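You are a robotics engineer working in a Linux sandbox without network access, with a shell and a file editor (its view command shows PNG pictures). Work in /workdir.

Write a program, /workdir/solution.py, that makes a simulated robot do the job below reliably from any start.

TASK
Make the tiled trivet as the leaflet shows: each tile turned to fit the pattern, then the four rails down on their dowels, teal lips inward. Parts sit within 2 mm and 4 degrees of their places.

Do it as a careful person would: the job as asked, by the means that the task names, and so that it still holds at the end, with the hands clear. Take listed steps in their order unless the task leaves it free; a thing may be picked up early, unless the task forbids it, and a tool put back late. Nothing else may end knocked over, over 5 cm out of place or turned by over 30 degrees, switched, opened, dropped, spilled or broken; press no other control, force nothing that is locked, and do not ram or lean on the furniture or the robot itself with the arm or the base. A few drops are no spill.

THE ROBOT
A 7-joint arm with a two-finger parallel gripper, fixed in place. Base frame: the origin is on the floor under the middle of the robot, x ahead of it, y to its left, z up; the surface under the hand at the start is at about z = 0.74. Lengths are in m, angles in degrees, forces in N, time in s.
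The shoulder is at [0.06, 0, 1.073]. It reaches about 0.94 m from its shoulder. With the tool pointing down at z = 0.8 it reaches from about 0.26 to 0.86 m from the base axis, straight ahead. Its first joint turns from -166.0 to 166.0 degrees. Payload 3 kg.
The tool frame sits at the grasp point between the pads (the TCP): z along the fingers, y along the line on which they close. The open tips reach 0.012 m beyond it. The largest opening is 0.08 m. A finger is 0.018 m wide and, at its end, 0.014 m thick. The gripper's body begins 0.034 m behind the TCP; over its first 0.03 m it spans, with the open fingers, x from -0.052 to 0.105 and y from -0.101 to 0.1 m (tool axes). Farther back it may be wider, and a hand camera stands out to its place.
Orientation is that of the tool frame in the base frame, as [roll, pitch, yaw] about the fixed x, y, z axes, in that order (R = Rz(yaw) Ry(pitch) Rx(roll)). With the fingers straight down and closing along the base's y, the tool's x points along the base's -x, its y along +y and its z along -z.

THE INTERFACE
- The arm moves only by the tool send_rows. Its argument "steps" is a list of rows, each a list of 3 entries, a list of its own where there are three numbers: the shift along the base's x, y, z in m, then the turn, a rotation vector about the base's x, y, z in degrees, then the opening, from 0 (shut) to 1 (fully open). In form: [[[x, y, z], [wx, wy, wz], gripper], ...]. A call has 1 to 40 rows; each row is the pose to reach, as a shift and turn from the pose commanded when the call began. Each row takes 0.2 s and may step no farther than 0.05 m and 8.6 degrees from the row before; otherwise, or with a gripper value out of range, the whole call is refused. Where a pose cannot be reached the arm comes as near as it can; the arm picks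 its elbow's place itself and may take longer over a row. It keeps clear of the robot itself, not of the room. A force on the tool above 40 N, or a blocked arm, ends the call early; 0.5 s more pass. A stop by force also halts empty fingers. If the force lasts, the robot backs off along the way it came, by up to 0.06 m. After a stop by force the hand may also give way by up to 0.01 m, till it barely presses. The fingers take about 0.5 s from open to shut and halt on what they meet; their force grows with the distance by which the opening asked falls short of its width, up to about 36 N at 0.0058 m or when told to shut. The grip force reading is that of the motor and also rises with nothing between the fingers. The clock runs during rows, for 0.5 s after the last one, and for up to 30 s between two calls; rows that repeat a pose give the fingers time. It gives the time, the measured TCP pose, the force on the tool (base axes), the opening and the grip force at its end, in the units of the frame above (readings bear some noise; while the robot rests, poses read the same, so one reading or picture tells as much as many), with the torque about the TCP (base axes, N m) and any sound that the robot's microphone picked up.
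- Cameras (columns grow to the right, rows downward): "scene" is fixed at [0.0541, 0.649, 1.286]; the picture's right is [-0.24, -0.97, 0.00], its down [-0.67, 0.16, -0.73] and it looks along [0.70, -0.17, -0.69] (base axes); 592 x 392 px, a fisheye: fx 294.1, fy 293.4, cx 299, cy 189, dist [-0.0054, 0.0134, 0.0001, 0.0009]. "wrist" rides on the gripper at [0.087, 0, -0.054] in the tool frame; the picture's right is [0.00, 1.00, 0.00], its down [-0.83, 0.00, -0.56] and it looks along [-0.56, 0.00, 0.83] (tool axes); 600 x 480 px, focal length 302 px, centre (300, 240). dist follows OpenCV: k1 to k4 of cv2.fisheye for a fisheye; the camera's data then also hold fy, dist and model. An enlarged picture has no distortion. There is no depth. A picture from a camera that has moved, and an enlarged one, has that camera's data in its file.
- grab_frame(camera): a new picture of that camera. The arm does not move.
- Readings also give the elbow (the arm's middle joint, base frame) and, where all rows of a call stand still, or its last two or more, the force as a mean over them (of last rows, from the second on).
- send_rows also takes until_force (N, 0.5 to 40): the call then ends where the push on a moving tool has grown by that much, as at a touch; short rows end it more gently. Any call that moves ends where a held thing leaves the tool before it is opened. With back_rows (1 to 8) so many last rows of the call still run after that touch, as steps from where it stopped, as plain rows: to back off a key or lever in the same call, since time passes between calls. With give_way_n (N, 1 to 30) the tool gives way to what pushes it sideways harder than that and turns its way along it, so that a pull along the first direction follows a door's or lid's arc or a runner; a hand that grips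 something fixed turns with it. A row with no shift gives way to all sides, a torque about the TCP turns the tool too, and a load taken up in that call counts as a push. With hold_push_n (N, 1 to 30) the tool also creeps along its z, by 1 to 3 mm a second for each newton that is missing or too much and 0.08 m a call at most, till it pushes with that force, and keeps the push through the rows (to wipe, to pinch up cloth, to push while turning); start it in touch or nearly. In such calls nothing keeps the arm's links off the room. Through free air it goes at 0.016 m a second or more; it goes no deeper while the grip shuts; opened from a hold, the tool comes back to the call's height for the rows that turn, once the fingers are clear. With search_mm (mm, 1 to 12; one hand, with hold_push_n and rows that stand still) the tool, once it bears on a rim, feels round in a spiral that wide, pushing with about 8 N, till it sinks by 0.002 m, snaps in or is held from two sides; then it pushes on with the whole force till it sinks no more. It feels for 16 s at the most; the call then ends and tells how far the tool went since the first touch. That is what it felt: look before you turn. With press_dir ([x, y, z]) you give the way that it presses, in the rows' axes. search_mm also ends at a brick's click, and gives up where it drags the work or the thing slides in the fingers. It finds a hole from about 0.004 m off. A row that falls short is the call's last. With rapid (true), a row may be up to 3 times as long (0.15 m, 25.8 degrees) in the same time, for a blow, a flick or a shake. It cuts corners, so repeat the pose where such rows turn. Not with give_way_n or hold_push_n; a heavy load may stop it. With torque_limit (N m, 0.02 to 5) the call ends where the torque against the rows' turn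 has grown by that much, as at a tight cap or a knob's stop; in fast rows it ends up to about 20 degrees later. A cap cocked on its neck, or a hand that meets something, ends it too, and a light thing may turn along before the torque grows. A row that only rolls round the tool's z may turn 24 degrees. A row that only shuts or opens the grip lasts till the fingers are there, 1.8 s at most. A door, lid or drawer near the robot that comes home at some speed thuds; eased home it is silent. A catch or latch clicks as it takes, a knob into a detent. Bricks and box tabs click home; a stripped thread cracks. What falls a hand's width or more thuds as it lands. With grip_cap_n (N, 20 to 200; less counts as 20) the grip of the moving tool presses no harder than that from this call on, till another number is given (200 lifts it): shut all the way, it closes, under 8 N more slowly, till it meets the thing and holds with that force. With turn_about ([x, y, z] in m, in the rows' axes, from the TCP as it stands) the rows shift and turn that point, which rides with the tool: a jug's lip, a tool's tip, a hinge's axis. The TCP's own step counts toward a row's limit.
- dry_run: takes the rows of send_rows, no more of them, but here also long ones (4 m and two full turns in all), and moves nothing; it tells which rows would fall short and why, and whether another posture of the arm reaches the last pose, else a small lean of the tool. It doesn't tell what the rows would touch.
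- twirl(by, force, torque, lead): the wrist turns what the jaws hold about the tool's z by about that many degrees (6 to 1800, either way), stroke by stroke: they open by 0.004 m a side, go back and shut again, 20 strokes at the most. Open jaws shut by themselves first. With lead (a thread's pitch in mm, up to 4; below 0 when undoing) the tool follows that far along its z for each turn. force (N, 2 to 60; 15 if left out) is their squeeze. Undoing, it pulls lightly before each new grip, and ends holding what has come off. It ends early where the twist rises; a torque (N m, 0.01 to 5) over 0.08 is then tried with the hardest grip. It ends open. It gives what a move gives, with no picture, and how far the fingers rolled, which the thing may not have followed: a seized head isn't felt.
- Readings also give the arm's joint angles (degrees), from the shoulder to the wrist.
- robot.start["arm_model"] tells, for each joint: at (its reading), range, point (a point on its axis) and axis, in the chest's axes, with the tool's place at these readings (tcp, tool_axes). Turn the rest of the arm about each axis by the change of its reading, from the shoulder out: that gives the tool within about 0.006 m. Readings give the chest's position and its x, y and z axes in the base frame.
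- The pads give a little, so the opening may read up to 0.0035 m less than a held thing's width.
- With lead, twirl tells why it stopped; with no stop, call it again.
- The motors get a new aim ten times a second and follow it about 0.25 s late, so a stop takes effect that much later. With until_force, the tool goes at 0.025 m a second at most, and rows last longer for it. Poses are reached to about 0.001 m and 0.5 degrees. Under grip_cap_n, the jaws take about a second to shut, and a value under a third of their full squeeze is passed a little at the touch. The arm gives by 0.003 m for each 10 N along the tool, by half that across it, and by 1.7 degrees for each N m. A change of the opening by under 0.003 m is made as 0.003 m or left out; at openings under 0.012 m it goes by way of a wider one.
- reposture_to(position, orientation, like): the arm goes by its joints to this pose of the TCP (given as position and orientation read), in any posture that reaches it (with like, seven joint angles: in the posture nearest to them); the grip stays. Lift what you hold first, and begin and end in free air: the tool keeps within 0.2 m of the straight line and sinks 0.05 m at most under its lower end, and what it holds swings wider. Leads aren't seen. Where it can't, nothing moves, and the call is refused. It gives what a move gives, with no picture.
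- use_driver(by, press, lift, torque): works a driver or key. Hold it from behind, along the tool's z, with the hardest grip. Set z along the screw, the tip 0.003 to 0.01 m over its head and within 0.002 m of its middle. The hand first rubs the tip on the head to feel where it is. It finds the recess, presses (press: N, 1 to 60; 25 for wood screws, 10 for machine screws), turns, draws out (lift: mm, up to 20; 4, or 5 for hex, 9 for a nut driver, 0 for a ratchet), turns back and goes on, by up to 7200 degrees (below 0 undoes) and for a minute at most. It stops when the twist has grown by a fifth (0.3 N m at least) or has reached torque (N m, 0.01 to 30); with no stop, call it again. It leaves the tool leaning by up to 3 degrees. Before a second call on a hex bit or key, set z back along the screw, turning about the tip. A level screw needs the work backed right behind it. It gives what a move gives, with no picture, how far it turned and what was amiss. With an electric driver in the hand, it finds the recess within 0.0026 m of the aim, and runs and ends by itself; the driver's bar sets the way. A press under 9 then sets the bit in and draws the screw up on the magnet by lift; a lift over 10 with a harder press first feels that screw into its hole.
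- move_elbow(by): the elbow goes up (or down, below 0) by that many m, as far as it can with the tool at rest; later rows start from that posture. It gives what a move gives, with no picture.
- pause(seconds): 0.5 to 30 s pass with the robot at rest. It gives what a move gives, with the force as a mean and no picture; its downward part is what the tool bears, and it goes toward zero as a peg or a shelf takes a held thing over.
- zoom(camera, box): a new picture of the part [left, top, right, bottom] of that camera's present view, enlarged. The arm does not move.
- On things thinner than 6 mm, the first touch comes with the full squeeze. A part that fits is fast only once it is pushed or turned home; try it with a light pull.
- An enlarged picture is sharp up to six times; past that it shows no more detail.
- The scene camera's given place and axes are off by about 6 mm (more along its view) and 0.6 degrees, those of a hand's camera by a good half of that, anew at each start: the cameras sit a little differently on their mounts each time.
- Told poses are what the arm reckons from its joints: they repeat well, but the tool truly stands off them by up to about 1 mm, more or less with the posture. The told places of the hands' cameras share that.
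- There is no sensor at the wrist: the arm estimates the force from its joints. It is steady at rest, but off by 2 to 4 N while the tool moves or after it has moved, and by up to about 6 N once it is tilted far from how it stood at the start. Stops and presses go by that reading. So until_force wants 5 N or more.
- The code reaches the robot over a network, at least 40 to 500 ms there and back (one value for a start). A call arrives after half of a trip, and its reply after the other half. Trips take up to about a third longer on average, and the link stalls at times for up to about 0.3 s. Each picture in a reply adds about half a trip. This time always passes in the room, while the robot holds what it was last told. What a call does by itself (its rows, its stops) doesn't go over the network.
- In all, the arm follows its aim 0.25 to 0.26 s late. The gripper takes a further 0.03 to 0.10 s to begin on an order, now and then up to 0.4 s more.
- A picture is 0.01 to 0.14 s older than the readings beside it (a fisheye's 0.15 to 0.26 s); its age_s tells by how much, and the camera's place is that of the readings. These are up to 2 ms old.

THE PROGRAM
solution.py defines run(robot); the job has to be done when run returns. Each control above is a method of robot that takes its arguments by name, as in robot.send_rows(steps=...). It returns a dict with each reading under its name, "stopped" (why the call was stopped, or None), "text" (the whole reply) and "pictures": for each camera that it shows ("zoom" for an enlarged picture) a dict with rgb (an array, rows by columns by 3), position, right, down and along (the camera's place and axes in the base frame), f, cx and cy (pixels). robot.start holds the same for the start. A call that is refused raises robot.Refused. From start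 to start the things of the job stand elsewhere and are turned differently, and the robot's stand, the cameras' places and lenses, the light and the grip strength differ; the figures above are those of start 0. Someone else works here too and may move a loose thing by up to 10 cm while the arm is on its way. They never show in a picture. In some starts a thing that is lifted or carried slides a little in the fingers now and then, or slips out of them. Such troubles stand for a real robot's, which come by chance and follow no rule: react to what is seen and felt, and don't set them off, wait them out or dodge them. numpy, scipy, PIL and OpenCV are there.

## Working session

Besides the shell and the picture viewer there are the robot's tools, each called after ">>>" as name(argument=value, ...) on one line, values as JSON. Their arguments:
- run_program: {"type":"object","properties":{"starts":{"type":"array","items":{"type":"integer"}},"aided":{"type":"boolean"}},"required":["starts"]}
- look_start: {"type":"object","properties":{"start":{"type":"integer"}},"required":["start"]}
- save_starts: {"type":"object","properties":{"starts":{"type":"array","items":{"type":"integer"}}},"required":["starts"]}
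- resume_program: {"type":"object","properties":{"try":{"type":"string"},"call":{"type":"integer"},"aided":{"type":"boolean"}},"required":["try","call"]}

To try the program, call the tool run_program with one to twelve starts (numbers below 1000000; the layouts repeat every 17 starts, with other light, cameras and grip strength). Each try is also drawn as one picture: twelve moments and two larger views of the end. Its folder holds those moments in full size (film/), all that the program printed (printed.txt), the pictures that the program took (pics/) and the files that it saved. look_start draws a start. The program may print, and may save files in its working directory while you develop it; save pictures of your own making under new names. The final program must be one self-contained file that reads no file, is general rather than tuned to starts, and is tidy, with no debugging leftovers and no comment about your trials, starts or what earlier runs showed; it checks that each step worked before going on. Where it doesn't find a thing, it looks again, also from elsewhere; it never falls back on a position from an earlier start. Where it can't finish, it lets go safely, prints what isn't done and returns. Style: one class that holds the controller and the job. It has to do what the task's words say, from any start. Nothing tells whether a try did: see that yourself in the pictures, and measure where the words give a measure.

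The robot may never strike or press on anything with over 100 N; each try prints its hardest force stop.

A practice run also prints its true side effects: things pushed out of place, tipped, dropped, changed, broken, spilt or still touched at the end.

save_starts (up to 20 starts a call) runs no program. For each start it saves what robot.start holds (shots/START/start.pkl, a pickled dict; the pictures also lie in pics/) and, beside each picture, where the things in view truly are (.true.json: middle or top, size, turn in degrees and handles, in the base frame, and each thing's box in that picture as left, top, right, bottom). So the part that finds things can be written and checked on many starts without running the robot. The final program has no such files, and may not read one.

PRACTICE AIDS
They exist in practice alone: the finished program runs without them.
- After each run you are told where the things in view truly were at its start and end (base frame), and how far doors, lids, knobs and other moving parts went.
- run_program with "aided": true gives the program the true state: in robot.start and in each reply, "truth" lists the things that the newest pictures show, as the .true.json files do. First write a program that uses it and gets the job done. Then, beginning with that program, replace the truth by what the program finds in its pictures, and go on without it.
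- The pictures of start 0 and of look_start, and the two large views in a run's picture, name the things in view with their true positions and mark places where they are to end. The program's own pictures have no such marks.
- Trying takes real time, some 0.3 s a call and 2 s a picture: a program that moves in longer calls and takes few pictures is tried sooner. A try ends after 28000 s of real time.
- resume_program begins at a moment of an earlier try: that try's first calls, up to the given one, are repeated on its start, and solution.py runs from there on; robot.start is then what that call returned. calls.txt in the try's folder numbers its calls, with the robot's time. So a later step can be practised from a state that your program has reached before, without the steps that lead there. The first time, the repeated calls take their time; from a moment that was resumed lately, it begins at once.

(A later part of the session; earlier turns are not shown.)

View /workdir/tmp/lay.png

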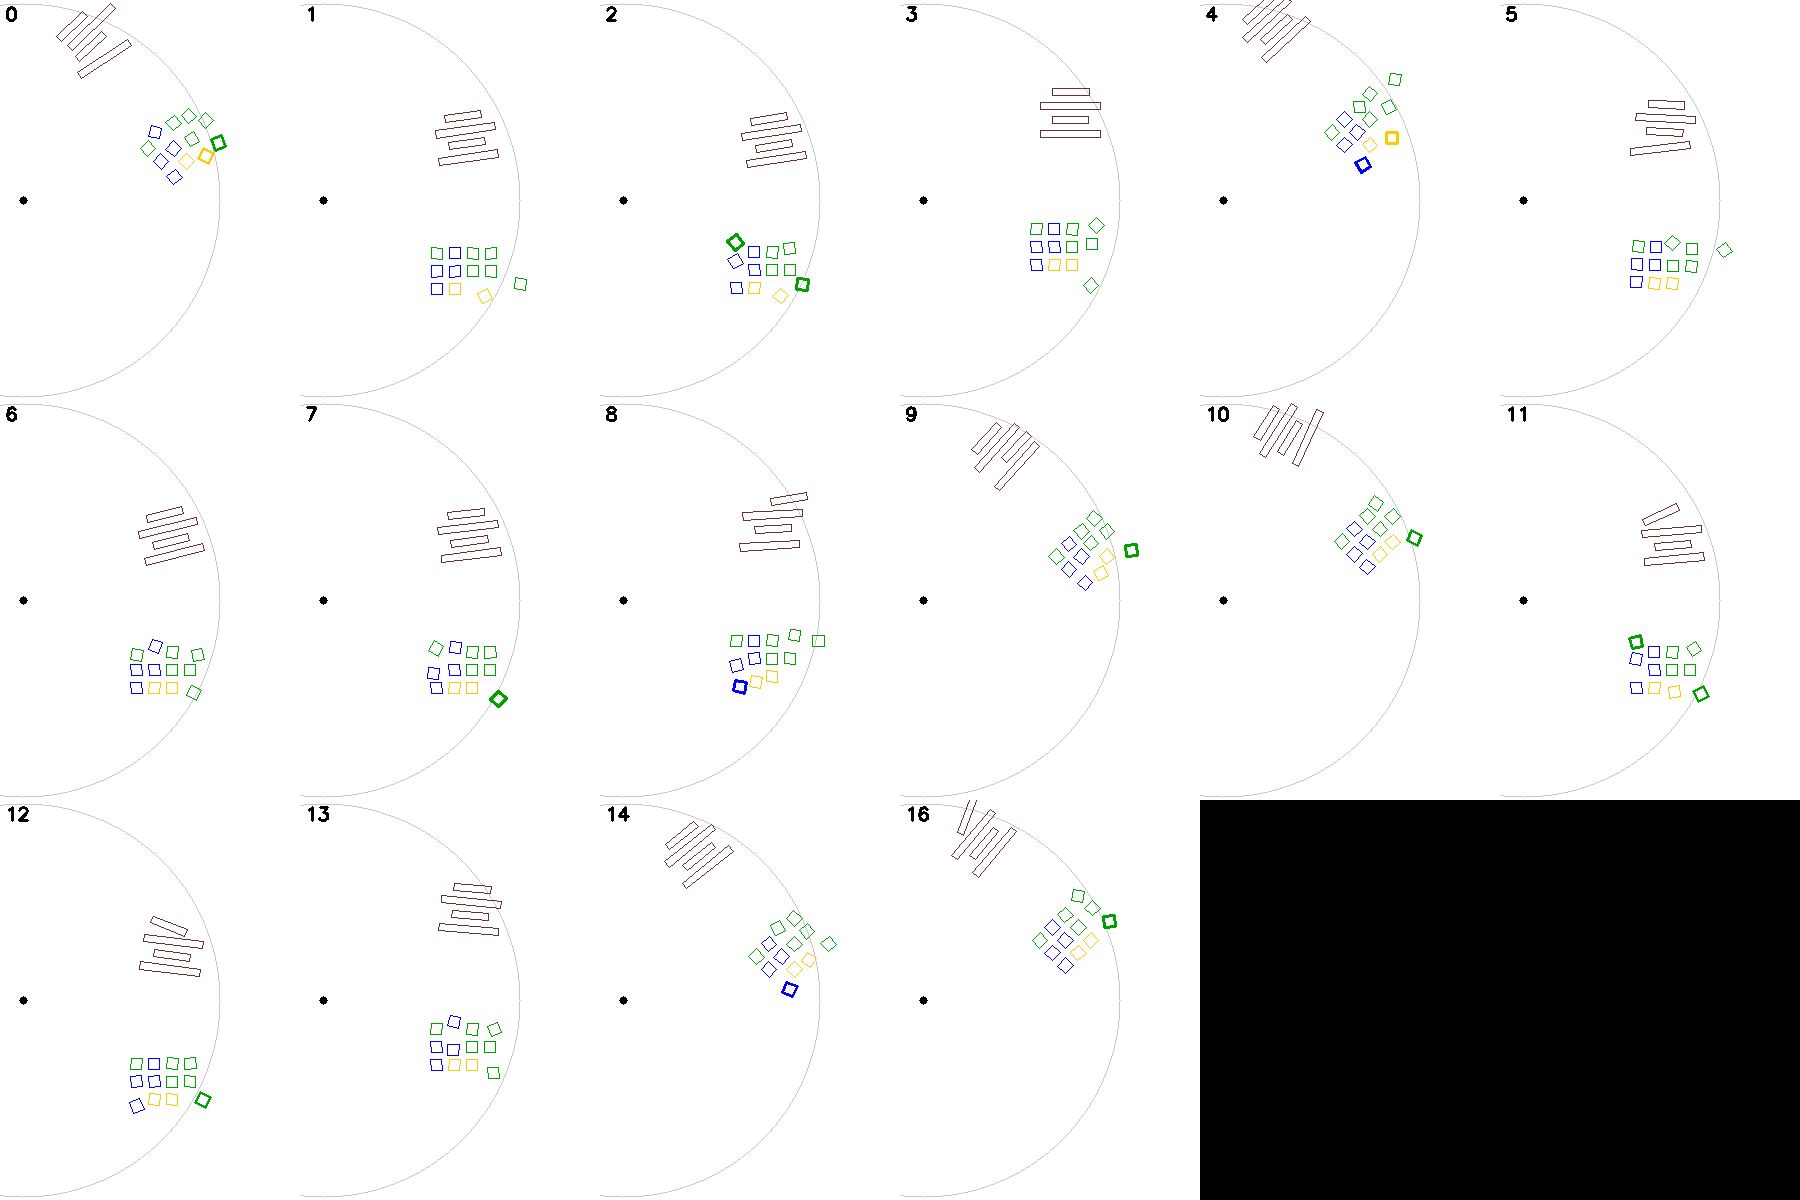

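```bash
cd /workdir; cat > solution.py <<'E'
import numpy as np, cv2, pickle
from scipy.spatial.transform import Rotation as Rot
def run(robot):
    for i,b in enumerate([[170,25,320,195],[175,30,250,105],[215,50,290,125],[250,65,320,140],[170,85,235,150],[215,110,300,195],[190,235,345,380],[130,140,270,310],[320,280,460,392]]):
        r=robot.zoom(camera='scene',box=b)
        p=r['pictures']['zoom']
        print(r['text'],{k:(v.shape if k=='rgb' else v) for k,v in p.items()})
E
```

```text
(no output)
```

>>> run_program(starts=[4])

```text
start 4: the program ran to its end; ended at 2 s after 9 calls; force stops 0; side effects: none; picture: runs/003_start4/film.png
truly, at the start (base frame, m): blue tile middle [0.61, 0.154, 0.753], turned 119.0 degrees; green tile middle [0.639, 0.349, 0.754], turned 45.0 degrees; green tile middle [0.593, 0.404, 0.754], turned -88.0 degrees; blue tile middle [0.529, 0.349, 0.754], turned -136.0 degrees; green tile middle [0.748, 0.525, 0.745], turned -97.0 degrees; yellow tile middle [0.639, 0.239, 0.754], turned 43.0 degrees; yellow tile middle [0.734, 0.269, 0.752], turned 3.0 degrees; green tile middle [0.72, 0.404, 0.754], turned -151.0 degrees; blue tile middle [0.584, 0.294, 0.754], turned 138.0 degrees; green tile middle [0.474, 0.294, 0.754], turned 133.0 degrees; green tile middle [0.639, 0.46, 0.754], turned -132.0 degrees; blue tile middle [0.529, 0.239, 0.754], turned -133.0 degrees; long rail middle [0.274, 0.697, 0.756], turned -137.0 degrees; long rail middle [0.192, 0.785, 0.756], turned -137.0 degrees; short rail middle [0.233, 0.741, 0.756], turned -137.0 degrees; short rail middle [0.152, 0.829, 0.756], turned -137.0 degrees
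truly, at the end (base frame, m): blue tile middle [0.61, 0.154, 0.753], turned 119.0 degrees; green tile middle [0.639, 0.349, 0.754], turned 45.0 degrees; green tile middle [0.593, 0.404, 0.754], turned -88.0 degrees; blue tile middle [0.529, 0.349, 0.754], turned -136.0 degrees; green tile middle [0.748, 0.525, 0.745], turned -97.0 degrees; yellow tile middle [0.639, 0.239, 0.754], turned 43.0 degrees; yellow tile middle [0.734, 0.269, 0.752], turned 3.0 degrees; green tile middle [0.72, 0.404, 0.754], turned -151.0 degrees; blue tile middle [0.584, 0.294, 0.754], turned 138.0 degrees; green tile middle [0.474, 0.294, 0.754], turned 133.0 degrees; green tile middle [0.639, 0.46, 0.754], turned -132.0 degrees; blue tile middle [0.529, 0.239, 0.754], turned -133.0 degrees; long rail middle [0.274, 0.697, 0.756], turned -137.0 degrees; long rail middle [0.192, 0.785, 0.756], turned -137.0 degrees; short rail middle [0.233, 0.741, 0.756], turned -137.0 degrees; short rail middle [0.152, 0.829, 0.756], turned -137.0 degrees
': 848.3, 'cx': 486.9, 'cy': 573.2, 'age_s': 0.185, 'rgb': (592, 592, 3)}
5.77 times; it has an f, cx and cy of its own {'position': array([0.3995, 0.6475, 1.4448]), 'right': array([-0.9837,  0.1801,  0.    ]), 'down': array([ 0.161 ,  0.8796, -0.4476]), 'along': array([-0.0806, -0.4403, -0.8942]), 'f': 1696.6, 'cx': 869.2, 'cy': 1096.6, 'age_s': 0.211, 'rgb': (592, 592, 3)}
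6.55 times; it has an f, cx and cy of its own {'position': array([0.3995, 0.6475, 1.4448]), 'right': array([-0.9837,  0.1801,  0.    ]), 'down': array([ 0.161 ,  0.8796, -0.4476]), 'along': array([-0.0806, -0.4403, -0.8942]), 'f': 1926.0, 'cx': 633.1, 'cy': 1018.6, 'age_s': 0.182, 'rgb': (592, 592, 3)}
7.05 times; it has an f, cx and cy of its own {'position': array([0.3995, 0.6475, 1.4448]), 'right': array([-0.9837,  0.1801,  0.    ]), 'down': array([ 0.161 ,  0.8796, -0.4476]), 'along': array([-0.0806, -0.4403, -0.8942]), 'f': 2073.7, 'cx': 402.8, 'cy': 942.0, 'age_s': 0.195, 'rgb': (592, 592, 3)}
7.47 times; it has an f, cx and cy of its own {'position': array([0.3995, 0.6475, 1.4448]), 'right': array([-0.9837,  0.1801,  0.    ]), 'down': array([ 0.161 ,  0.8796, -0.4476]), 'along': array([-0.0806, -0.4403, -0.8942]), 'f': 2197.4, 'cx': 1080.7, 'cy': 881.9, 'age_s': 0.182, 'rgb': (592, 592, 3)}
6.60 times; it has an f, cx and cy of its own {'position': array([0.3995, 0.6475, 1.4448]), 'right': array([-0.9837,  0.1801,  0.    ]), 'down': array([ 0.161 ,  0.8796, -0.4476]), 'along': array([-0.0806, -0.4403, -0.8942]), 'f': 1940.0, 'cx': 584.9, 'cy': 551.0, 'age_s': 0.186, 'rgb': (592, 592, 3)}
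3.11 times; it has an f, cx and cy of its own {'position': array([0.3995, 0.6475, 1.4448]), 'right': array([-0.9837,  0.1801,  0.    ]), 'down': array([ 0.161 ,  0.8796, -0.4476]), 'along': array([-0.0806, -0.4403, -0.8942]), 'f': 913.8, 'cx': 421.2, 'cy': -145.1, 'age_s': 0.212, 'rgb': (592, 592, 3)}
2.93 times; it has an f, cx and cy of its own {'position': array([0.3995, 0.6475, 1.4448]), 'right': array([-0.9837,  0.1801,  0.    ]), 'down': array([ 0.161 ,  0.8796, -0.4476]), 'along': array([-0.0806, -0.4403, -0.8942]), 'f': 860.4, 'cx': 637.2, 'cy': 163.6, 'age_s': 0.183, 'rgb': (592, 592, 3)}
2.98 times; it has an f, cx and cy of its own {'position': array([0.3995, 0.6475, 1.4448]), 'right': array([-0.9837,  0.1801,  0.    ]), 'down': array([ 0.161 ,  0.8796, -0.4476]), 'along': array([-0.0806, -0.4403, -0.8942]), 'f': 877.5, 'cx': -64.9, 'cy': -260.1, 'age_s': 0.186, 'rgb': (592, 592, 3)}
```

```bash
cd /workdir; ls -R runs/003_start4 | head -60; cat runs/003_start4/calls.txt; cat > tmp/mm.py <<'E'
import sys,cv2,numpy as np
# usage: mm.py out cols scale files...
out=sys.argv[1];cols=int(sys.argv[2]);sc=float(sys.argv[3]);fs=sys.argv[4:]
ims=[cv2.imread(f) for f in fs]
h=max(i.shape[0] for i in ims);w=max(i.shape[1] for i in ims)
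R=(len(ims)+cols-1)//cols
M=np.zeros((R*h,cols*w,3),np.uint8)
for k,i in enumerate(ims):
    i=i.copy();cv2.putText(i,fs[k].split('/')[-1][:24],(4,16),0,.5,(0,255,255),1)
    M[k//cols*h:k//cols*h+i.shape[0],k%cols*w:k%cols*w+i.shape[1]]=i
cv2.imwrite(out,cv2.resize(M,None,fx=sc,fy=sc,interpolation=cv2.INTER_AREA if sc<1 else cv2.INTER_CUBIC))
E
python3 tmp/mm.py tmp/a.png 3 1 runs/003_start4/pics/*zoom*.png
```

```text
runs/003_start4:
calls.txt
film
film.png
pics
printed.txt
solution.py

runs/003_start4/film:
00_0s.png
01_0s.png
02_0s.png
03_0s.png
04_0s.png
05_0s.png
06_2s.png
07_2s.png
08_2s.png
09_2s.png
10_2s.png
11_2s.png

runs/003_start4/pics:
000_scene.json
000_scene.png
000_wrist.json
000_wrist.png
001_zoom.json
001_zoom.png
002_zoom.json
002_zoom.png
003_zoom.json
003_zoom.png
004_zoom.json
004_zoom.png
005_zoom.json
005_zoom.png
006_zoom.json
006_zoom.png
007_zoom.json
007_zoom.png
008_zoom.json
008_zoom.png
009_zoom.json
009_zoom.png
1 0.1 s zoom
2 0.4 s zoom
3 0.7 s zoom
4 0.9 s zoom
5 1.3 s zoom
6 1.5 s zoom
7 1.8 s zoom
8 2.1 s zoom
9 2.3 s zoom
```

View /workdir/tmp/a.png

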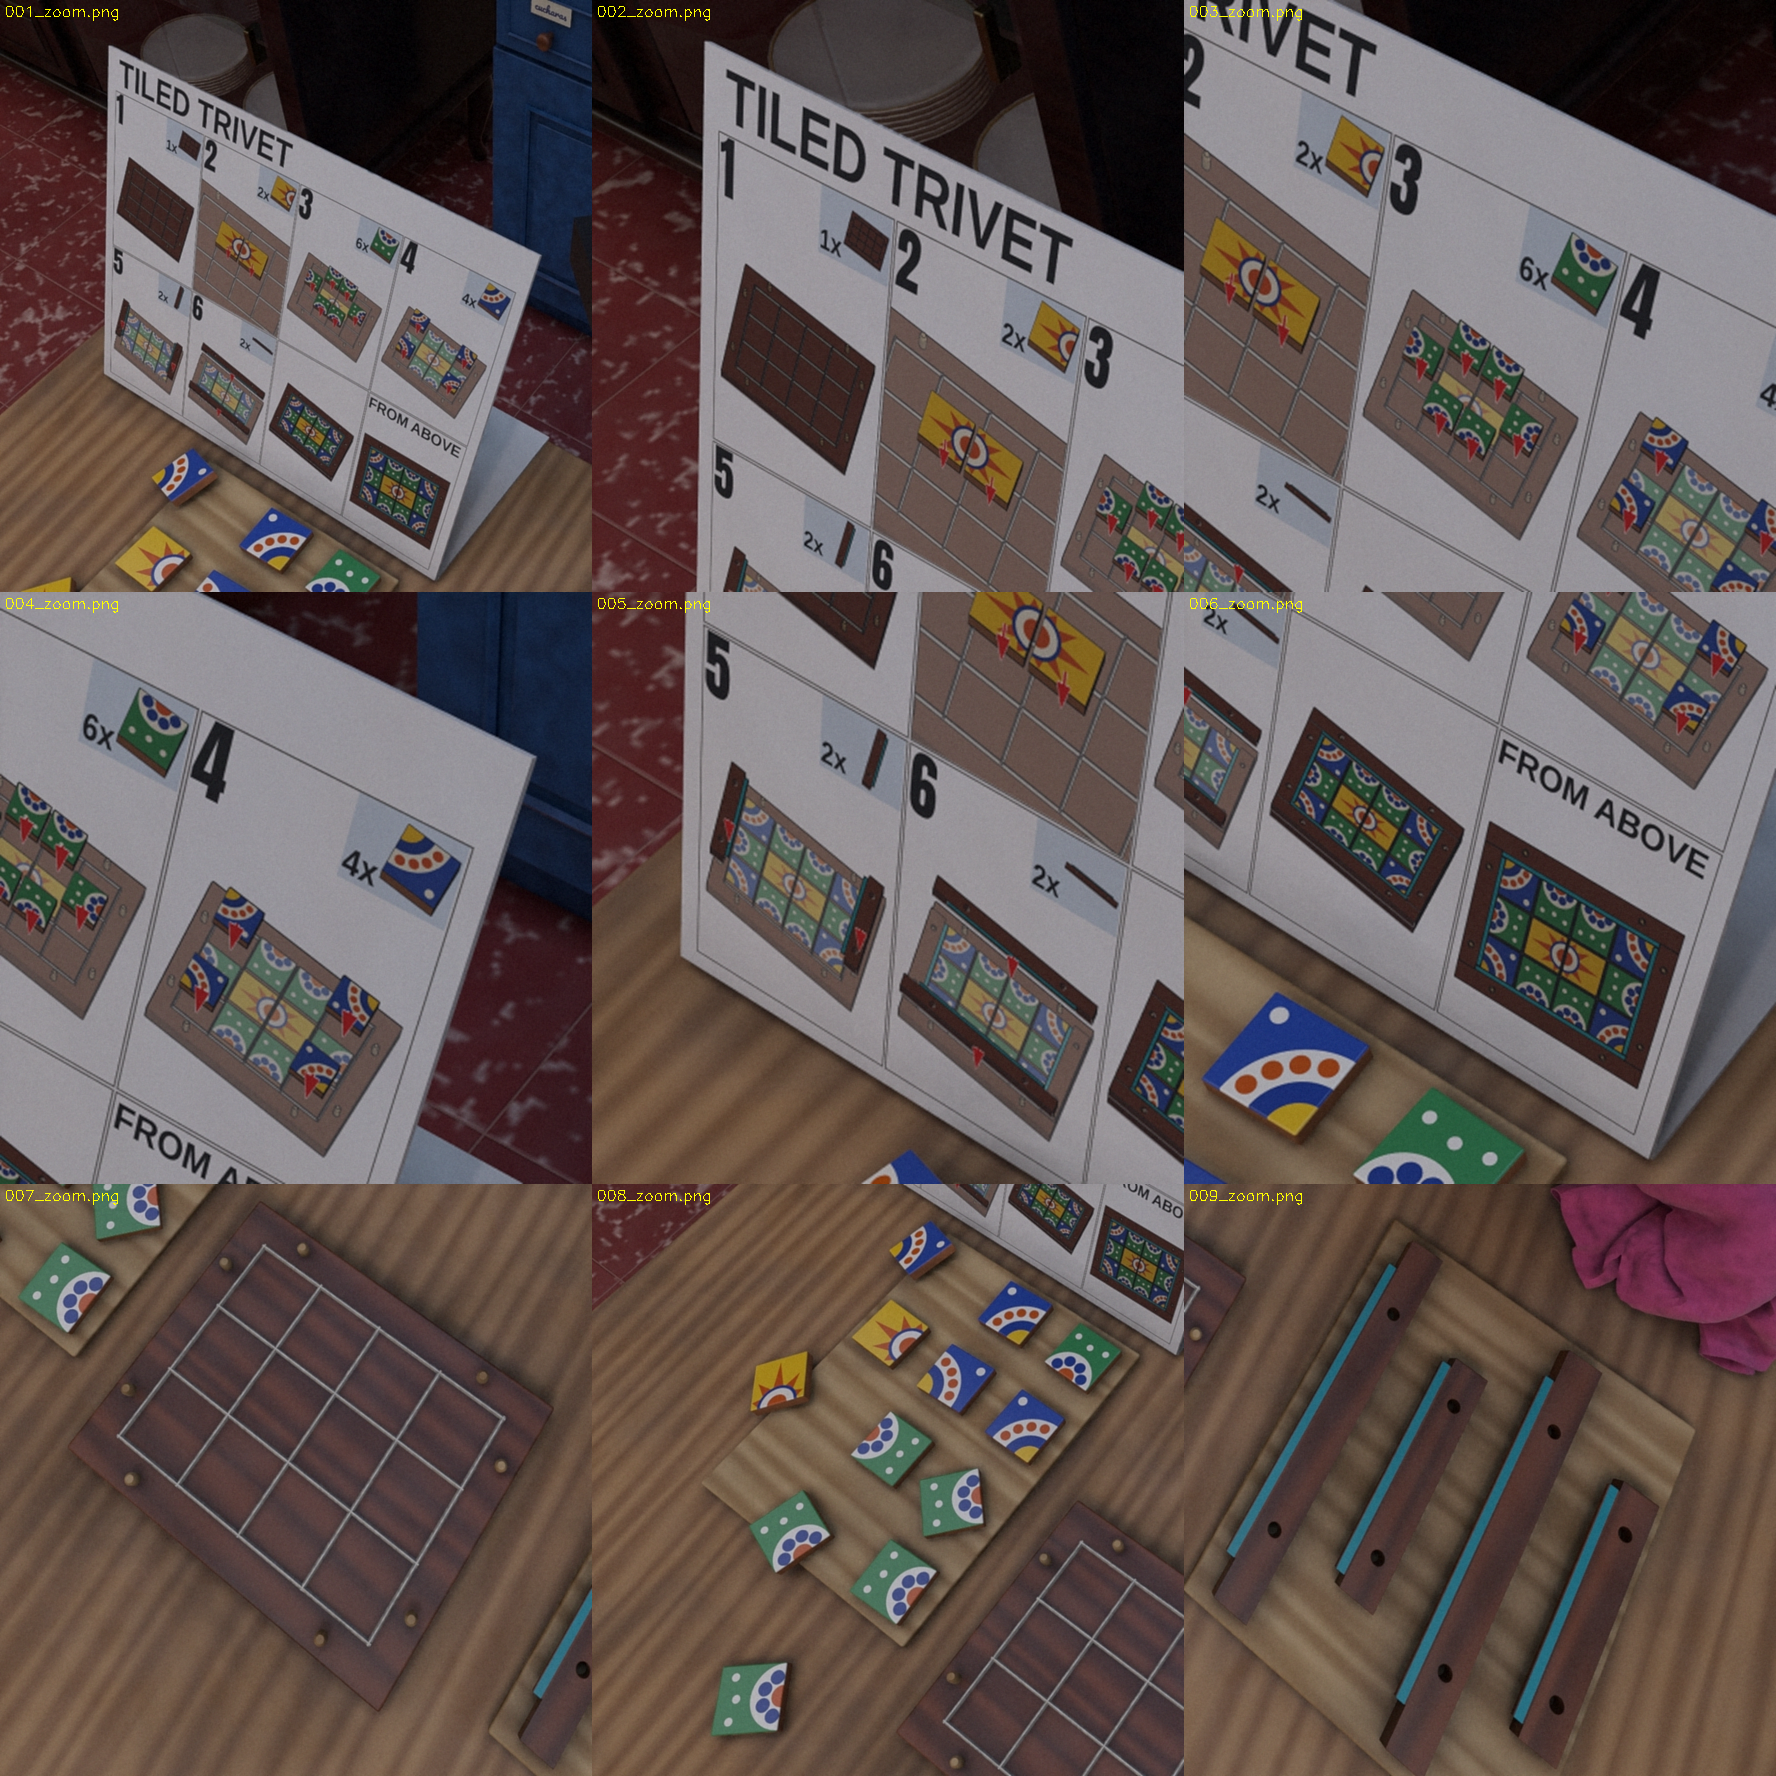

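```bash
cd /workdir; cat > tmp/xlib.py <<'E'
import numpy as np, cv2, pickle, time
from scipy.spatial.transform import Rotation as Rot
def Rz(a): return Rot.from_euler('z',a,degrees=True).as_matrix()
def Ry(a): return Rot.from_euler('y',a,degrees=True).as_matrix()
def ori(yaw,tilt=0):
    # yaw: direction in which the tool's -x points (0: camera on the robot's side); tilt>0: fingers lean toward the camera's side
    return Rz(yaw)@np.diag([-1.,1,-1])@Ry(tilt)
class X:
    def __init__(s,robot):
        s.r=robot; s.last=robot.start; s.p=np.array(s.last['position']); s.R=Rot.from_euler('xyz',s.last['orientation'],degrees=True).as_matrix(); s.g=s.last['grip_width']/.08; s.g=min(s.g,1); s.log=[]
    def meas(s): return np.array(s.last['position']),Rot.from_euler('xyz',s.last['orientation'],degrees=True).as_matrix()
    def go(s,p,R=None,g=None,step=.04,ang=8,hold=1,**kw):
        p=np.array(p,float); R=s.R if R is None else R; g=s.g if g is None else g
        w=Rot.from_matrix(R@s.R.T).as_rotvec(degrees=True); d=p-s.p
        n=max(1,int(np.ceil(max(np.linalg.norm(d)/step,np.linalg.norm(w)/ang))))
        rows=[[list(d*k/n),list(w*k/n),g] for k in range(1,n+1)]; rows+=[rows[-1]]*hold
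        t=time.time(); s.last=s.r.send_rows(steps=rows,**kw); s.p,s.R,s.g=p,R,g
        mp,mR=s.meas()
        print('go',np.round(p,4),'err',np.round((mp-p)*1e3,1),np.round(Rot.from_matrix(mR@R.T).as_rotvec(degrees=True),2),s.last['stopped'],s.last['joint angles'],'F',s.last['ft_force'],'w',s.last['grip_width'],s.last['gripper_force'],'t',s.last['time'],'real %.1f'%(time.time()-t))
        return s.last
    def shot(s,tag,box=None,cam='wrist'):
        t=time.time()
        r=s.r.grab_frame(camera=cam) if box is None else s.r.zoom(camera=cam,box=box)
        p=dict(r['pictures'][cam if box is None else 'zoom']); p['tag']=tag; p['state']={k:v for k,v in s.last.items() if k not in('pictures',)}
        s.log.append(p); print('shot',tag,p['rgb'].shape,p['f'],p['cx'],p['cy'],'real %.1f'%(time.time()-t)); return p
    def save(s): pickle.dump(s.log,open('log.pkl','wb'))
E
cat tmp/xlib.py > solution.py; cat >> solution.py <<'E'
def run(robot):
    x=X(robot)
    r=x.go(x.p+[0,0,.17]); print(r['text'],r.keys(),r['pictures'].keys())
    x.go([.45,0,1.2],ori(0)); x.shot('survey')
    x.go([.55,0.05,1.0],ori(0,20)); x.shot('b1')
    x.go([.62,0.08,.90],ori(0,20)); x.shot('b2')
    x.go([.64,0.08,.90],ori(-90,20)); x.shot('b3')
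    x.go([.64,0.08,.90],ori(90,20),ang=8) if 0 else None
    x.go([.64,0.08,.90],ori(0,0));x.shot('b4')
    x.go([.64,0.08,.90],ori(90,0));x.shot('b5')
    x.go([.70,0.08,.90],ori(180,20));x.shot('b6')
    x.go([.74,-0.15,1.0],ori(180,20));x.shot('t1')
    x.go([.72,-0.2,.9],ori(180,20));x.shot('t2')
    x.shot('t2z',[150,50,450,290])
    x.go([.74,-0.15,1.05],ori(180,-10));x.shot('leaf')
    x.go([.72,0.4,.95],ori(180,20));x.shot('r1')
    x.save()
E
```

```text
(no output)
```

>>> run_program(starts=[13])

```text
start 13: the program ran to its end; ended at 31 s after 24 calls; force stops 0; side effects: none; picture: runs/004_start13/film.png
truly, at the start (base frame, m): blue tile middle [0.493, -0.283, 0.754], turned 2.0 degrees; green tile middle [0.649, -0.205, 0.754], turned 0.0 degrees; green tile middle [0.649, -0.127, 0.754], turned 177.0 degrees; blue tile middle [0.57, -0.095, 0.754], turned -15.0 degrees; green tile middle [0.742, -0.318, 0.754], turned 93.0 degrees; yellow tile middle [0.571, -0.283, 0.754], turned -2.0 degrees; yellow tile middle [0.649, -0.283, 0.754], turned 88.0 degrees; green tile middle [0.727, -0.205, 0.754], turned -2.0 degrees; blue tile middle [0.567, -0.216, 0.754], turned 179.0 degrees; green tile middle [0.493, -0.127, 0.754], turned 88.0 degrees; green tile middle [0.745, -0.128, 0.754], turned -68.0 degrees; blue tile middle [0.493, -0.205, 0.754], turned -178.0 degrees; long rail middle [0.634, 0.307, 0.756], turned 175.0 degrees; long rail middle [0.645, 0.426, 0.756], turned 175.0 degrees; short rail middle [0.64, 0.366, 0.756], turned 175.0 degrees; short rail middle [0.65, 0.486, 0.756], turned 175.0 degrees
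truly, at the end (base frame, m): blue tile middle [0.493, -0.283, 0.754], turned 2.0 degrees; blue tile middle [0.57, -0.095, 0.754], turned -15.0 degrees; green tile middle [0.742, -0.318, 0.754], turned 93.0 degrees; green tile middle [0.727, -0.205, 0.754], turned -2.0 degrees; green tile middle [0.493, -0.127, 0.754], turned 88.0 degrees; green tile middle [0.745, -0.128, 0.754], turned -68.0 degrees; blue tile middle [0.493, -0.205, 0.754], turned -178.0 degrees; long rail middle [0.634, 0.307, 0.756], turned 175.0 degrees; long rail middle [0.645, 0.426, 0.756], turned 175.0 degrees; short rail middle [0.64, 0.366, 0.756], turned 175.0 degrees; short rail middle [0.65, 0.486, 0.756], turned 175.0 degrees; rail board middle [0.642, 0.398, 0.744], turned 85.0 degrees; trivet base middle [0.7, 0.08, 0.756], turned 90.0 degrees; pink t-shirt middle [0.364, 0.476, 0.773], its own corners (two of the hem, then the upper outer ends) [[0.457, 0.498, 0.746], [0.371, 0.517, 0.742], [0.286, 0.547, 0.742], [0.403, 0.383, 0.741]], the middle of its top edge [0.275, 0.441, 0.755], 22% lying open
 'ft_force', 'moment', 'grip_width', 'gripper_force', 'joint angles', 'elbow', "joints allow a turn about the tool's z of", 'chest position', 'chest axes', 'pictures']) dict_keys([])
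go [0.45 0.   1.2 ] err [-0.1 -0.   0.3] [-0.1  0.  -0. ] None [18.3, -31.8, -14.2, 129.7, -7.6, 81.4, 7.3] F [1.2, 3.1, -1.4] w 0.0801 0.0 t 4.0 real 2.8
shot survey (480, 600, 3) 301.5 300.0 240.0 real 1.9
go [0.55 0.05 1.  ] err [-0.3 -0.1  0. ] [-0.19 -0.1   0.17] None [20.3, 6.7, -15.5, 118.5, 3.2, 74.8, 3.1] F [0.4, 1.7, -1.1] w 0.0801 0.1 t 6.1 real 2.3
shot b1 (480, 600, 3) 301.5 300.0 240.0 real 2.3
go [0.62 0.08 0.9 ] err [-0.6  0.2 -0.1] [-0.   0.1  0.1] None [19.0, 26.6, -12.9, 106.0, 8.5, 68.3, 1.8] F [1.0, 2.1, -1.1] w 0.0801 0.1 t 7.8 real 1.8
shot b2 (480, 600, 3) 301.5 300.0 240.0 real 1.6
go [0.64 0.08 0.9 ] err [-0.7 -0.1  0. ] [0.2  0.09 0.03] None [23.2, 21.3, -20.2, 118.7, 39.0, 46.9, 65.8] F [1.8, 1.2, -0.9] w 0.0801 0.1 t 11.1 real 3.0
shot b3 (480, 600, 3) 301.5 300.0 240.0 real 2.1
go [0.64 0.08 0.9 ] err [-0.1 -0.3  0.3] [-0.  -0.   0.2] None [23.7, 20.3, -16.2, 119.4, 8.5, 41.3, 1.8] F [0.5, 2.5, -0.7] w 0.0801 0.3 t 14.4 real 3.4
shot b4 (480, 600, 3) 301.5 300.0 240.0 real 1.5
go [0.64 0.08 0.9 ] err [-0.4 -0.2 -0.1] [ 0.1 -0.  -0.1] None [9.2, 19.5, -1.4, 119.6, 1.0, 40.8, -82.8] F [0.4, 3.9, 0.4] w 0.0801 0.0 t 17.7 real 3.3
shot b5 (480, 600, 3) 301.5 300.0 240.0 real 2.6
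go [0.7  0.08 0.9 ] err [0.  0.3 0.4] [-0.09 -0.    0.07] None [-3.2, 24.0, 9.4, 120.3, -19.2, 16.8, -157.9] F [0.5, 3.0, -0.9] w 0.0801 0.0 t 21.0 real 3.5
shot b6 (480, 600, 3) 301.5 300.0 240.0 real 1.4
go [ 0.74 -0.15  1.  ] err [-0.3 -0.6 -0.2] [ 0.09 -0.    0.03] None [-28.5, 22.0, 16.7, 107.0, -2.5, 32.4, -192.2] F [2.2, 1.7, -1.2] w 0.0801 0.1 t 23.3 real 2.8
shot t1 (480, 600, 3) 301.5 300.0 240.0 real 2.2
go [ 0.72 -0.2   0.9 ] err [-0.2 -0.6 -0.1] [0. 0. 0.] None [-32.8, 30.8, 16.0, 110.2, -3.5, 21.2, -197.4] F [-0.4, 2.3, 0.8] w 0.0801 0.0 t 24.8 real 1.6
shot t2 (480, 600, 3) 301.5 300.0 240.0 real 1.4
shot t2z (480, 600, 3) 603.1 300.0 380.0 real 1.4
go [ 0.74 -0.15  1.05] err [-0.1  0.3  0.1] [ 0.1  -0.3  -0.12] None [-21.2, 36.3, 13.9, 68.3, -9.6, 85.9, -187.6] F [1.4, 3.2, -2.0] w 0.0801 0.0 t 26.7 real 1.8
shot leaf (480, 600, 3) 301.5 300.0 240.0 real 2.6
go [0.72 0.4  0.95] err [-0.5 -0.1 -0.3] [-0.   0.2  0.1] None [19.6, 40.5, 16.8, 83.5, -31.0, 43.8, -128.9] F [1.7, 1.3, -1.1] w 0.0801 0.0 t 30.6 real 3.8
shot r1 (480, 600, 3) 301.5 300.0 240.0 real 2.2
```

```bash
cd /workdir; head -20 runs/004_start13/printed.txt | cut -c1-400; ls runs/004_start13 runs/004_start13/pics | head -60 | tr '\n' ' '; python3 tmp/mm.py tmp/a.png 4 0.8 $(ls runs/004_start13/pics/*.png | grep -v 000_)
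```

```text
go [ 0.4146 -0.2524  1.1759] err [-0.4  0.2  0.5] [0. 0. 0.] None [10.6, -29.9, -37.5, 126.1, -18.0, 78.9, -19.5] F [2.1, 2.4, -2.0] w 0.0801 0.1 t 1.8 real 2.1
time: 1.8
position: [0.4142, -0.2522, 1.1764]
orientation: [-180.0, 0.0, 180.0]
ft_force: [2.1, 2.4, -2.0]
moment: [-0.29, 0.08, -0.08]
grip_width: 0.0801
gripper_force: 0.1
joint angles: [10.6, -29.9, -37.5, 126.1, -18.0, 78.9, -19.5]
elbow: [-0.0301, -0.0679, 1.3801]
joints allow a turn about the tool's z of: [150.0, -230.0]
chest position: [-0.0001, -0.0001, 1.0732]
chest axes: [[1.0, 0.0, 0.0], [0.0, 1.0, 0.0], [0.0, 0.0, 1.0]] dict_keys(['stopped', 'text', 'time', 'position', 'orientation', 'ft_force', 'moment', 'grip_width', 'gripper_force', 'joint angles', 'elbow', "joints allow a turn about the tool's z of", 'chest position', 'chest axes', 'pictures']) dict_keys([])
go [0.45 0.   1.2 ] err [-0.1 -0.   0.3] [-0.1  0.  -0. ] None [18.3, -31.8, -14.2, 129.7, -7.6, 81.4, 7.3] F [1.2, 3.1, -1.4] w 0.0801 0.0 t 4.0 real 2.8
shot survey (480, 600, 3) 301.5 300.0 240.0 real 1.9
go [0.55 0.05 1.  ] err [-0.3 -0.1  0. ] [-0.19 -0.1   0.17] None [20.3, 6.7, -15.5, 118.5, 3.2, 74.8, 3.1] F [0.4, 1.7, -1.1] w 0.0801 0.1 t 6.1 real 2.3
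shot b1 (480, 600, 3) 301.5 300.0 240.0 real 2.3
go [0.62 0.08 0.9 ] err [-0.6  0.2 -0.1] [-0.   0.1  0.1] None [19.0, 26.6, -12.9, 106.0, 8.5, 68.3, 1.8] F [1.0, 2.1, -1.1] w 0.0801 0.1 t 7.8 real 1.8
shot b2 (480, 600, 3) 301.5 300.0 240.0 real 1.6
go [0.64 0.08 0.9 ] err [-0.7 -0.1  0. ] [0.2  0.09 0.03] None [23.2, 21.3, -20.2, 118.7, 39.0, 46.9, 65.8] F [1.8, 1.2, -0.9] w 0.0801 0.1 t 11.1 real 3.0
runs/004_start13: calls.txt film film.png log.pkl pics printed.txt solution.py  runs/004_start13/pics: 000_scene.json 000_scene.png 000_wrist.json 000_wrist.png 003_wrist.json 003_wrist.png 006_wrist.json 006_wrist.png 008_wrist.json 008_wrist.png 011_wrist.json 011_wrist.png 013_wrist.json 013_wrist.png 016_wrist.json 016_wrist.png 018_wrist.json 018_wrist.png 021_wrist.json 021_wrist.png 023_wrist.json 023_wrist.png 024_zoom.json 024_zoom.png 026_wrist.json 026_wrist.png 029_wrist.json 029_wrist.png 
```

View /workdir/tmp/a.png

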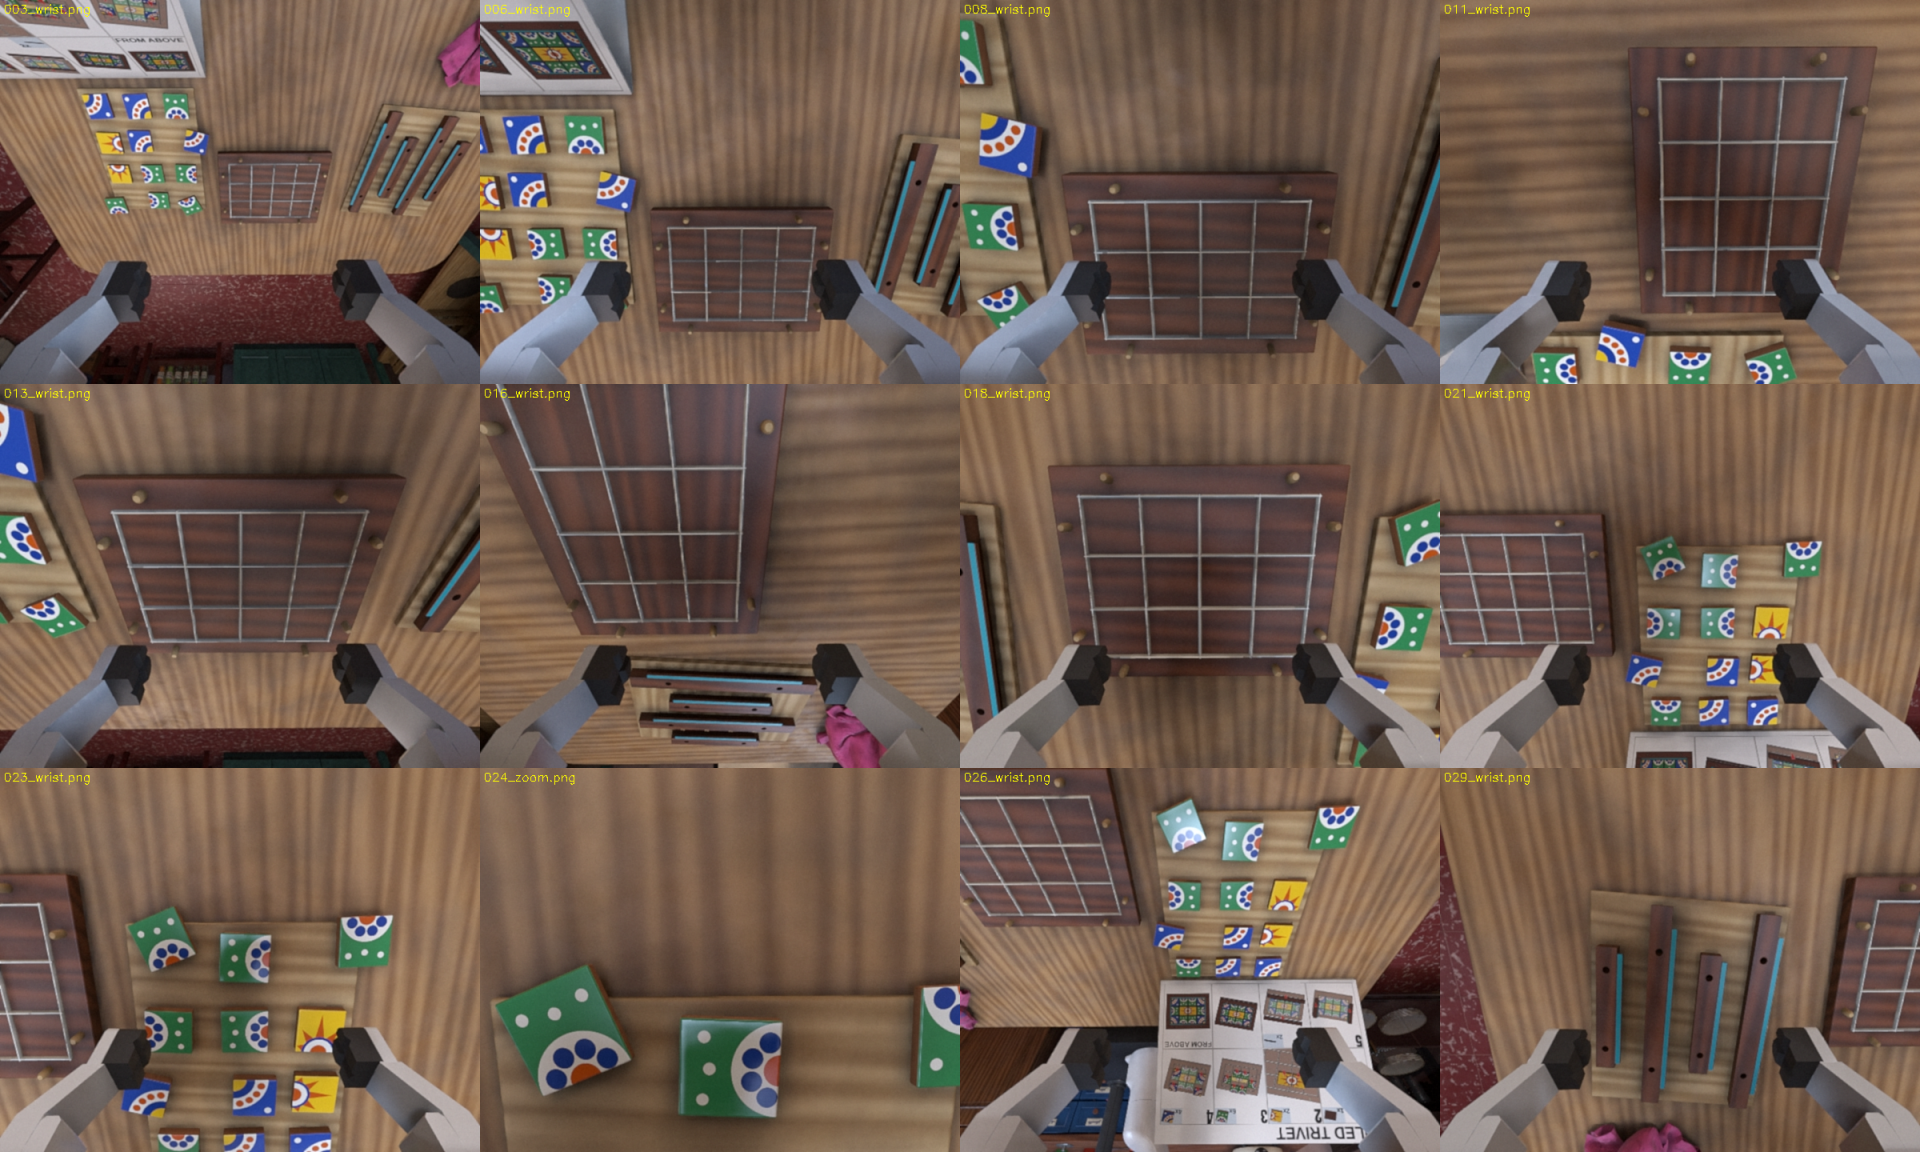

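```bash
cd /workdir; cat tmp/xlib.py > solution.py; cat >> solution.py <<'E'
def cam_pose(target,yaw,tilt,dist):
    R=ori(yaw,tilt); along=R@np.array([-.5624,0,.8269]); c=np.array(target)-along*dist
    return c-R@np.array([.087,0,-.054]),R
def run(robot):
    x=X(robot)
    seen={}
    def note():
        r=robot.grab_frame(camera='wrist') if 0 else None
    x.go(x.p+[0,0,.17])
    x.go([.45,0,1.2],ori(0)); x.shot('survey')
    r=robot.pause(seconds=.5)
    tr=r['truth']; 
    for t in (tr if isinstance(tr,list) else tr.get('things',tr)):
        if 'tile' not in t['name'] or 'board' in t['name']: print(t)
    B=[.7,.08,.756]
    for yaw,tilt,d in [(0,34,.26),(0,0,.24),(-80,15,.26),(90,15,.26),(180,34,.26),(180,0,.26)]:
        x.go(*cam_pose(B,yaw,tilt,d),hold=3); x.shot(f'B{yaw}_{tilt}')
        if tilt in(0,34):
            x.shot('Bz1',[100,40,300,200]); x.shot('Bz2',[300,40,500,200])
    for name,t in [('g',[.649,-.205,.759]),('y',[.649,-.283,.759]),('b',[.57,-.095,.759])]:
        x.go(*cam_pose(t,170,34,.19),hold=3); x.shot('T'+name,[225,180,375,300])
    x.go(*cam_pose([.64,.366,.763],180,34,.28),hold=3); x.shot('R'); x.shot('Rz',[150,60,450,300]); x.shot('Rz',[150,200,450,440])
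    x.go(*cam_pose([.64,.366,.763],90,0,.22),hold=3); x.shot('R'); x.shot('Rz',[50,160,300,360]); x.shot('Rz',[300,160,550,360])
    x.go(*cam_pose([.6,.366,.763],0,-10,.22),hold=3); x.shot('R'); x.shot('Rz',[175,100,425,300])
    x.shot('fing',[100,280,300,440])
    x.save()
E
```

```text
(no output)
```

>>> run_program(starts=[13], aided=true)

```text
start 13: the program ran to its end; ended at 47 s after 42 calls; force stops 0; side effects: none; picture: runs/005_start13/film.png
truly, at the start (base frame, m): blue tile middle [0.493, -0.283, 0.754], turned 2.0 degrees; green tile middle [0.649, -0.205, 0.754], turned 0.0 degrees; green tile middle [0.649, -0.127, 0.754], turned 177.0 degrees; blue tile middle [0.57, -0.095, 0.754], turned -15.0 degrees; green tile middle [0.742, -0.318, 0.754], turned 93.0 degrees; yellow tile middle [0.571, -0.283, 0.754], turned -2.0 degrees; yellow tile middle [0.649, -0.283, 0.754], turned 88.0 degrees; green tile middle [0.727, -0.205, 0.754], turned -2.0 degrees; blue tile middle [0.567, -0.216, 0.754], turned 179.0 degrees; green tile middle [0.493, -0.127, 0.754], turned 88.0 degrees; green tile middle [0.745, -0.128, 0.754], turned -68.0 degrees; blue tile middle [0.493, -0.205, 0.754], turned -178.0 degrees; long rail middle [0.634, 0.307, 0.756], turned 175.0 degrees; long rail middle [0.645, 0.426, 0.756], turned 175.0 degrees; short rail middle [0.64, 0.366, 0.756], turned 175.0 degrees; short rail middle [0.65, 0.486, 0.756], turned 175.0 degrees
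truly, at the end (base frame, m): blue tile middle [0.493, -0.283, 0.754], turned 2.0 degrees; green tile middle [0.742, -0.318, 0.754], turned 93.0 degrees; yellow tile middle [0.571, -0.283, 0.754], turned -2.0 degrees; yellow tile middle [0.649, -0.283, 0.754], turned 88.0 degrees; blue tile middle [0.567, -0.216, 0.754], turned 179.0 degrees; green tile middle [0.493, -0.127, 0.754], turned 88.0 degrees; blue tile middle [0.493, -0.205, 0.754], turned -178.0 degrees; long rail middle [0.634, 0.307, 0.756], turned 175.0 degrees; long rail middle [0.645, 0.426, 0.756], turned 175.0 degrees; short rail middle [0.64, 0.366, 0.756], turned 175.0 degrees; short rail middle [0.65, 0.486, 0.756], turned 175.0 degrees; rail board middle [0.642, 0.398, 0.744], turned 85.0 degrees; pink t-shirt middle [0.364, 0.476, 0.773], its own corners (two of the hem, then the upper outer ends) [[0.457, 0.498, 0.746], [0.371, 0.517, 0.742], [0.286, 0.547, 0.742], [0.403, 0.383, 0.741]], the middle of its top edge [0.275, 0.441, 0.755], 22% lying open; trivet base middle [0.7, 0.08, 0.756], turned 90.0 degrees
 t 15.0 real 4.3
shot B-80_15 (480, 600, 3) 301.5 300.0 240.0 real 1.7
go [0.7    0.0645 0.9268] err [-9.8 -1.9  7.1] [ 0.8   0.1  -0.03] None [6.9, 24.7, 2.1, 105.3, -18.5, 53.8, -69.7] F [1.0, 1.6, -2.8] w 0.0801 0.1 t 20.7 real 6.6
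shot B90_15 (480, 600, 3) 301.5 300.0 240.0 real 2.7
go [0.6591 0.08   0.9226] err [-9.2 -1.6  7.4] [0.08 1.   0.06] None [-1.0, 15.1, 1.1, 131.8, -60.7, 0.2, -119.4] F [0.6, 1.3, -1.5] w 0.0801 0.1 t 24.4 real 4.6
shot B180_34 (480, 600, 3) 301.5 300.0 240.0 real 1.4
shot Bz1 (480, 600, 3) 904.6 600.0 600.0 real 1.5
shot Bz2 (480, 600, 3) 904.6 0.0 600.0 real 1.3
go [0.7592 0.08   0.917 ] err [-8.9 -2.1  7.5] [0.1 0.8 0.3] None [-16.1, 38.2, 27.8, 89.8, -19.7, 57.8, -162.8] F [0.8, 2.3, -0.3] w 0.0801 0.2 t 27.0 real 3.2
shot B180_0 (480, 600, 3) 301.5 300.0 240.0 real 2.8
shot Bz1 (480, 600, 3) 904.6 600.0 600.0 real 1.4
shot Bz2 (480, 600, 3) 904.6 0.0 600.0 real 1.4
go [ 0.6084 -0.1978  0.8556] err [-9.5 -1.6  7.7] [0.11 1.1  0.14] None [-32.5, 23.8, 3.7, 137.5, -36.0, -15.4, -162.1] F [2.3, 2.8, -0.6] w 0.0801 0.0 t 30.4 real 3.7
shot Tg (480, 600, 3) 1206.1 300.0 240.0 real 1.4
go [ 0.6084 -0.2758  0.8556] err [-9.  -2.4  7.6] [0.12 1.2  0.14] None [-58.3, 30.0, 21.5, 129.0, -48.1, -8.4, -162.9] F [0.2, 2.6, 1.2] w 0.0801 0.1 t 32.1 real 2.3
shot Ty (480, 600, 3) 1206.1 300.0 240.0 real 2.3
go [ 0.5294 -0.0878  0.8556] err [-9.2 -2.2  7.3] [0.17 0.98 0.1 ] None [-5.2, 13.9, -7.8, 159.4, -7.1, -26.3, -175.1] F [0.6, 0.5, -0.5] w 0.0801 0.1 t 34.6 real 3.8
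shot Tb (480, 600, 3) 1206.1 300.0 240.0 real 1.3
go [0.5991 0.366  0.9496] err [-9.3 -1.6  7.8] [-0.17  1.   -0.01] None [103.4, 43.5, -66.7, 121.6, 44.6, 19.6, -167.9] F [1.0, 2.6, -0.9] w 0.0801 0.1 t 38.4 real 4.8
shot R (480, 600, 3) 301.5 300.0 240.0 real 2.4
shot Rz (480, 600, 3) 603.1 300.0 360.0 real 1.2
shot Rz (480, 600, 3) 603.1 300.0 80.0 real 1.6
go [0.64   0.3293 0.8909] err [-9.6 -2.   7.3] [ 1.1 -0.1  0.2] None [82.5, 56.2, -66.6, 98.7, 58.0, 65.8, -92.4] F [0.6, 0.8, -1.1] w 0.0801 0.2 t 42.4 real 4.8
shot R (480, 600, 3) 301.5 300.0 240.0 real 1.7
shot Rz (480, 600, 3) 723.7 600.0 192.0 real 1.4
shot Rz (480, 600, 3) 723.7 0.0 192.0 real 1.4
go [0.5416 0.366  0.8826] err [-8.9 -1.9  7. ] [-0.2  -1.1  -0.04] None [109.5, 64.1, -77.7, 118.0, 71.6, 57.0, -2.0] F [0.1, 1.6, -1.4] w 0.0801 0.1 t 46.4 real 4.0
shot R (480, 600, 3) 301.5 300.0 240.0 real 2.5
shot Rz (480, 600, 3) 723.7 300.0 336.0 real 1.4
shot fing (480, 600, 3) 904.6 600.0 -120.0 real 1.3
```

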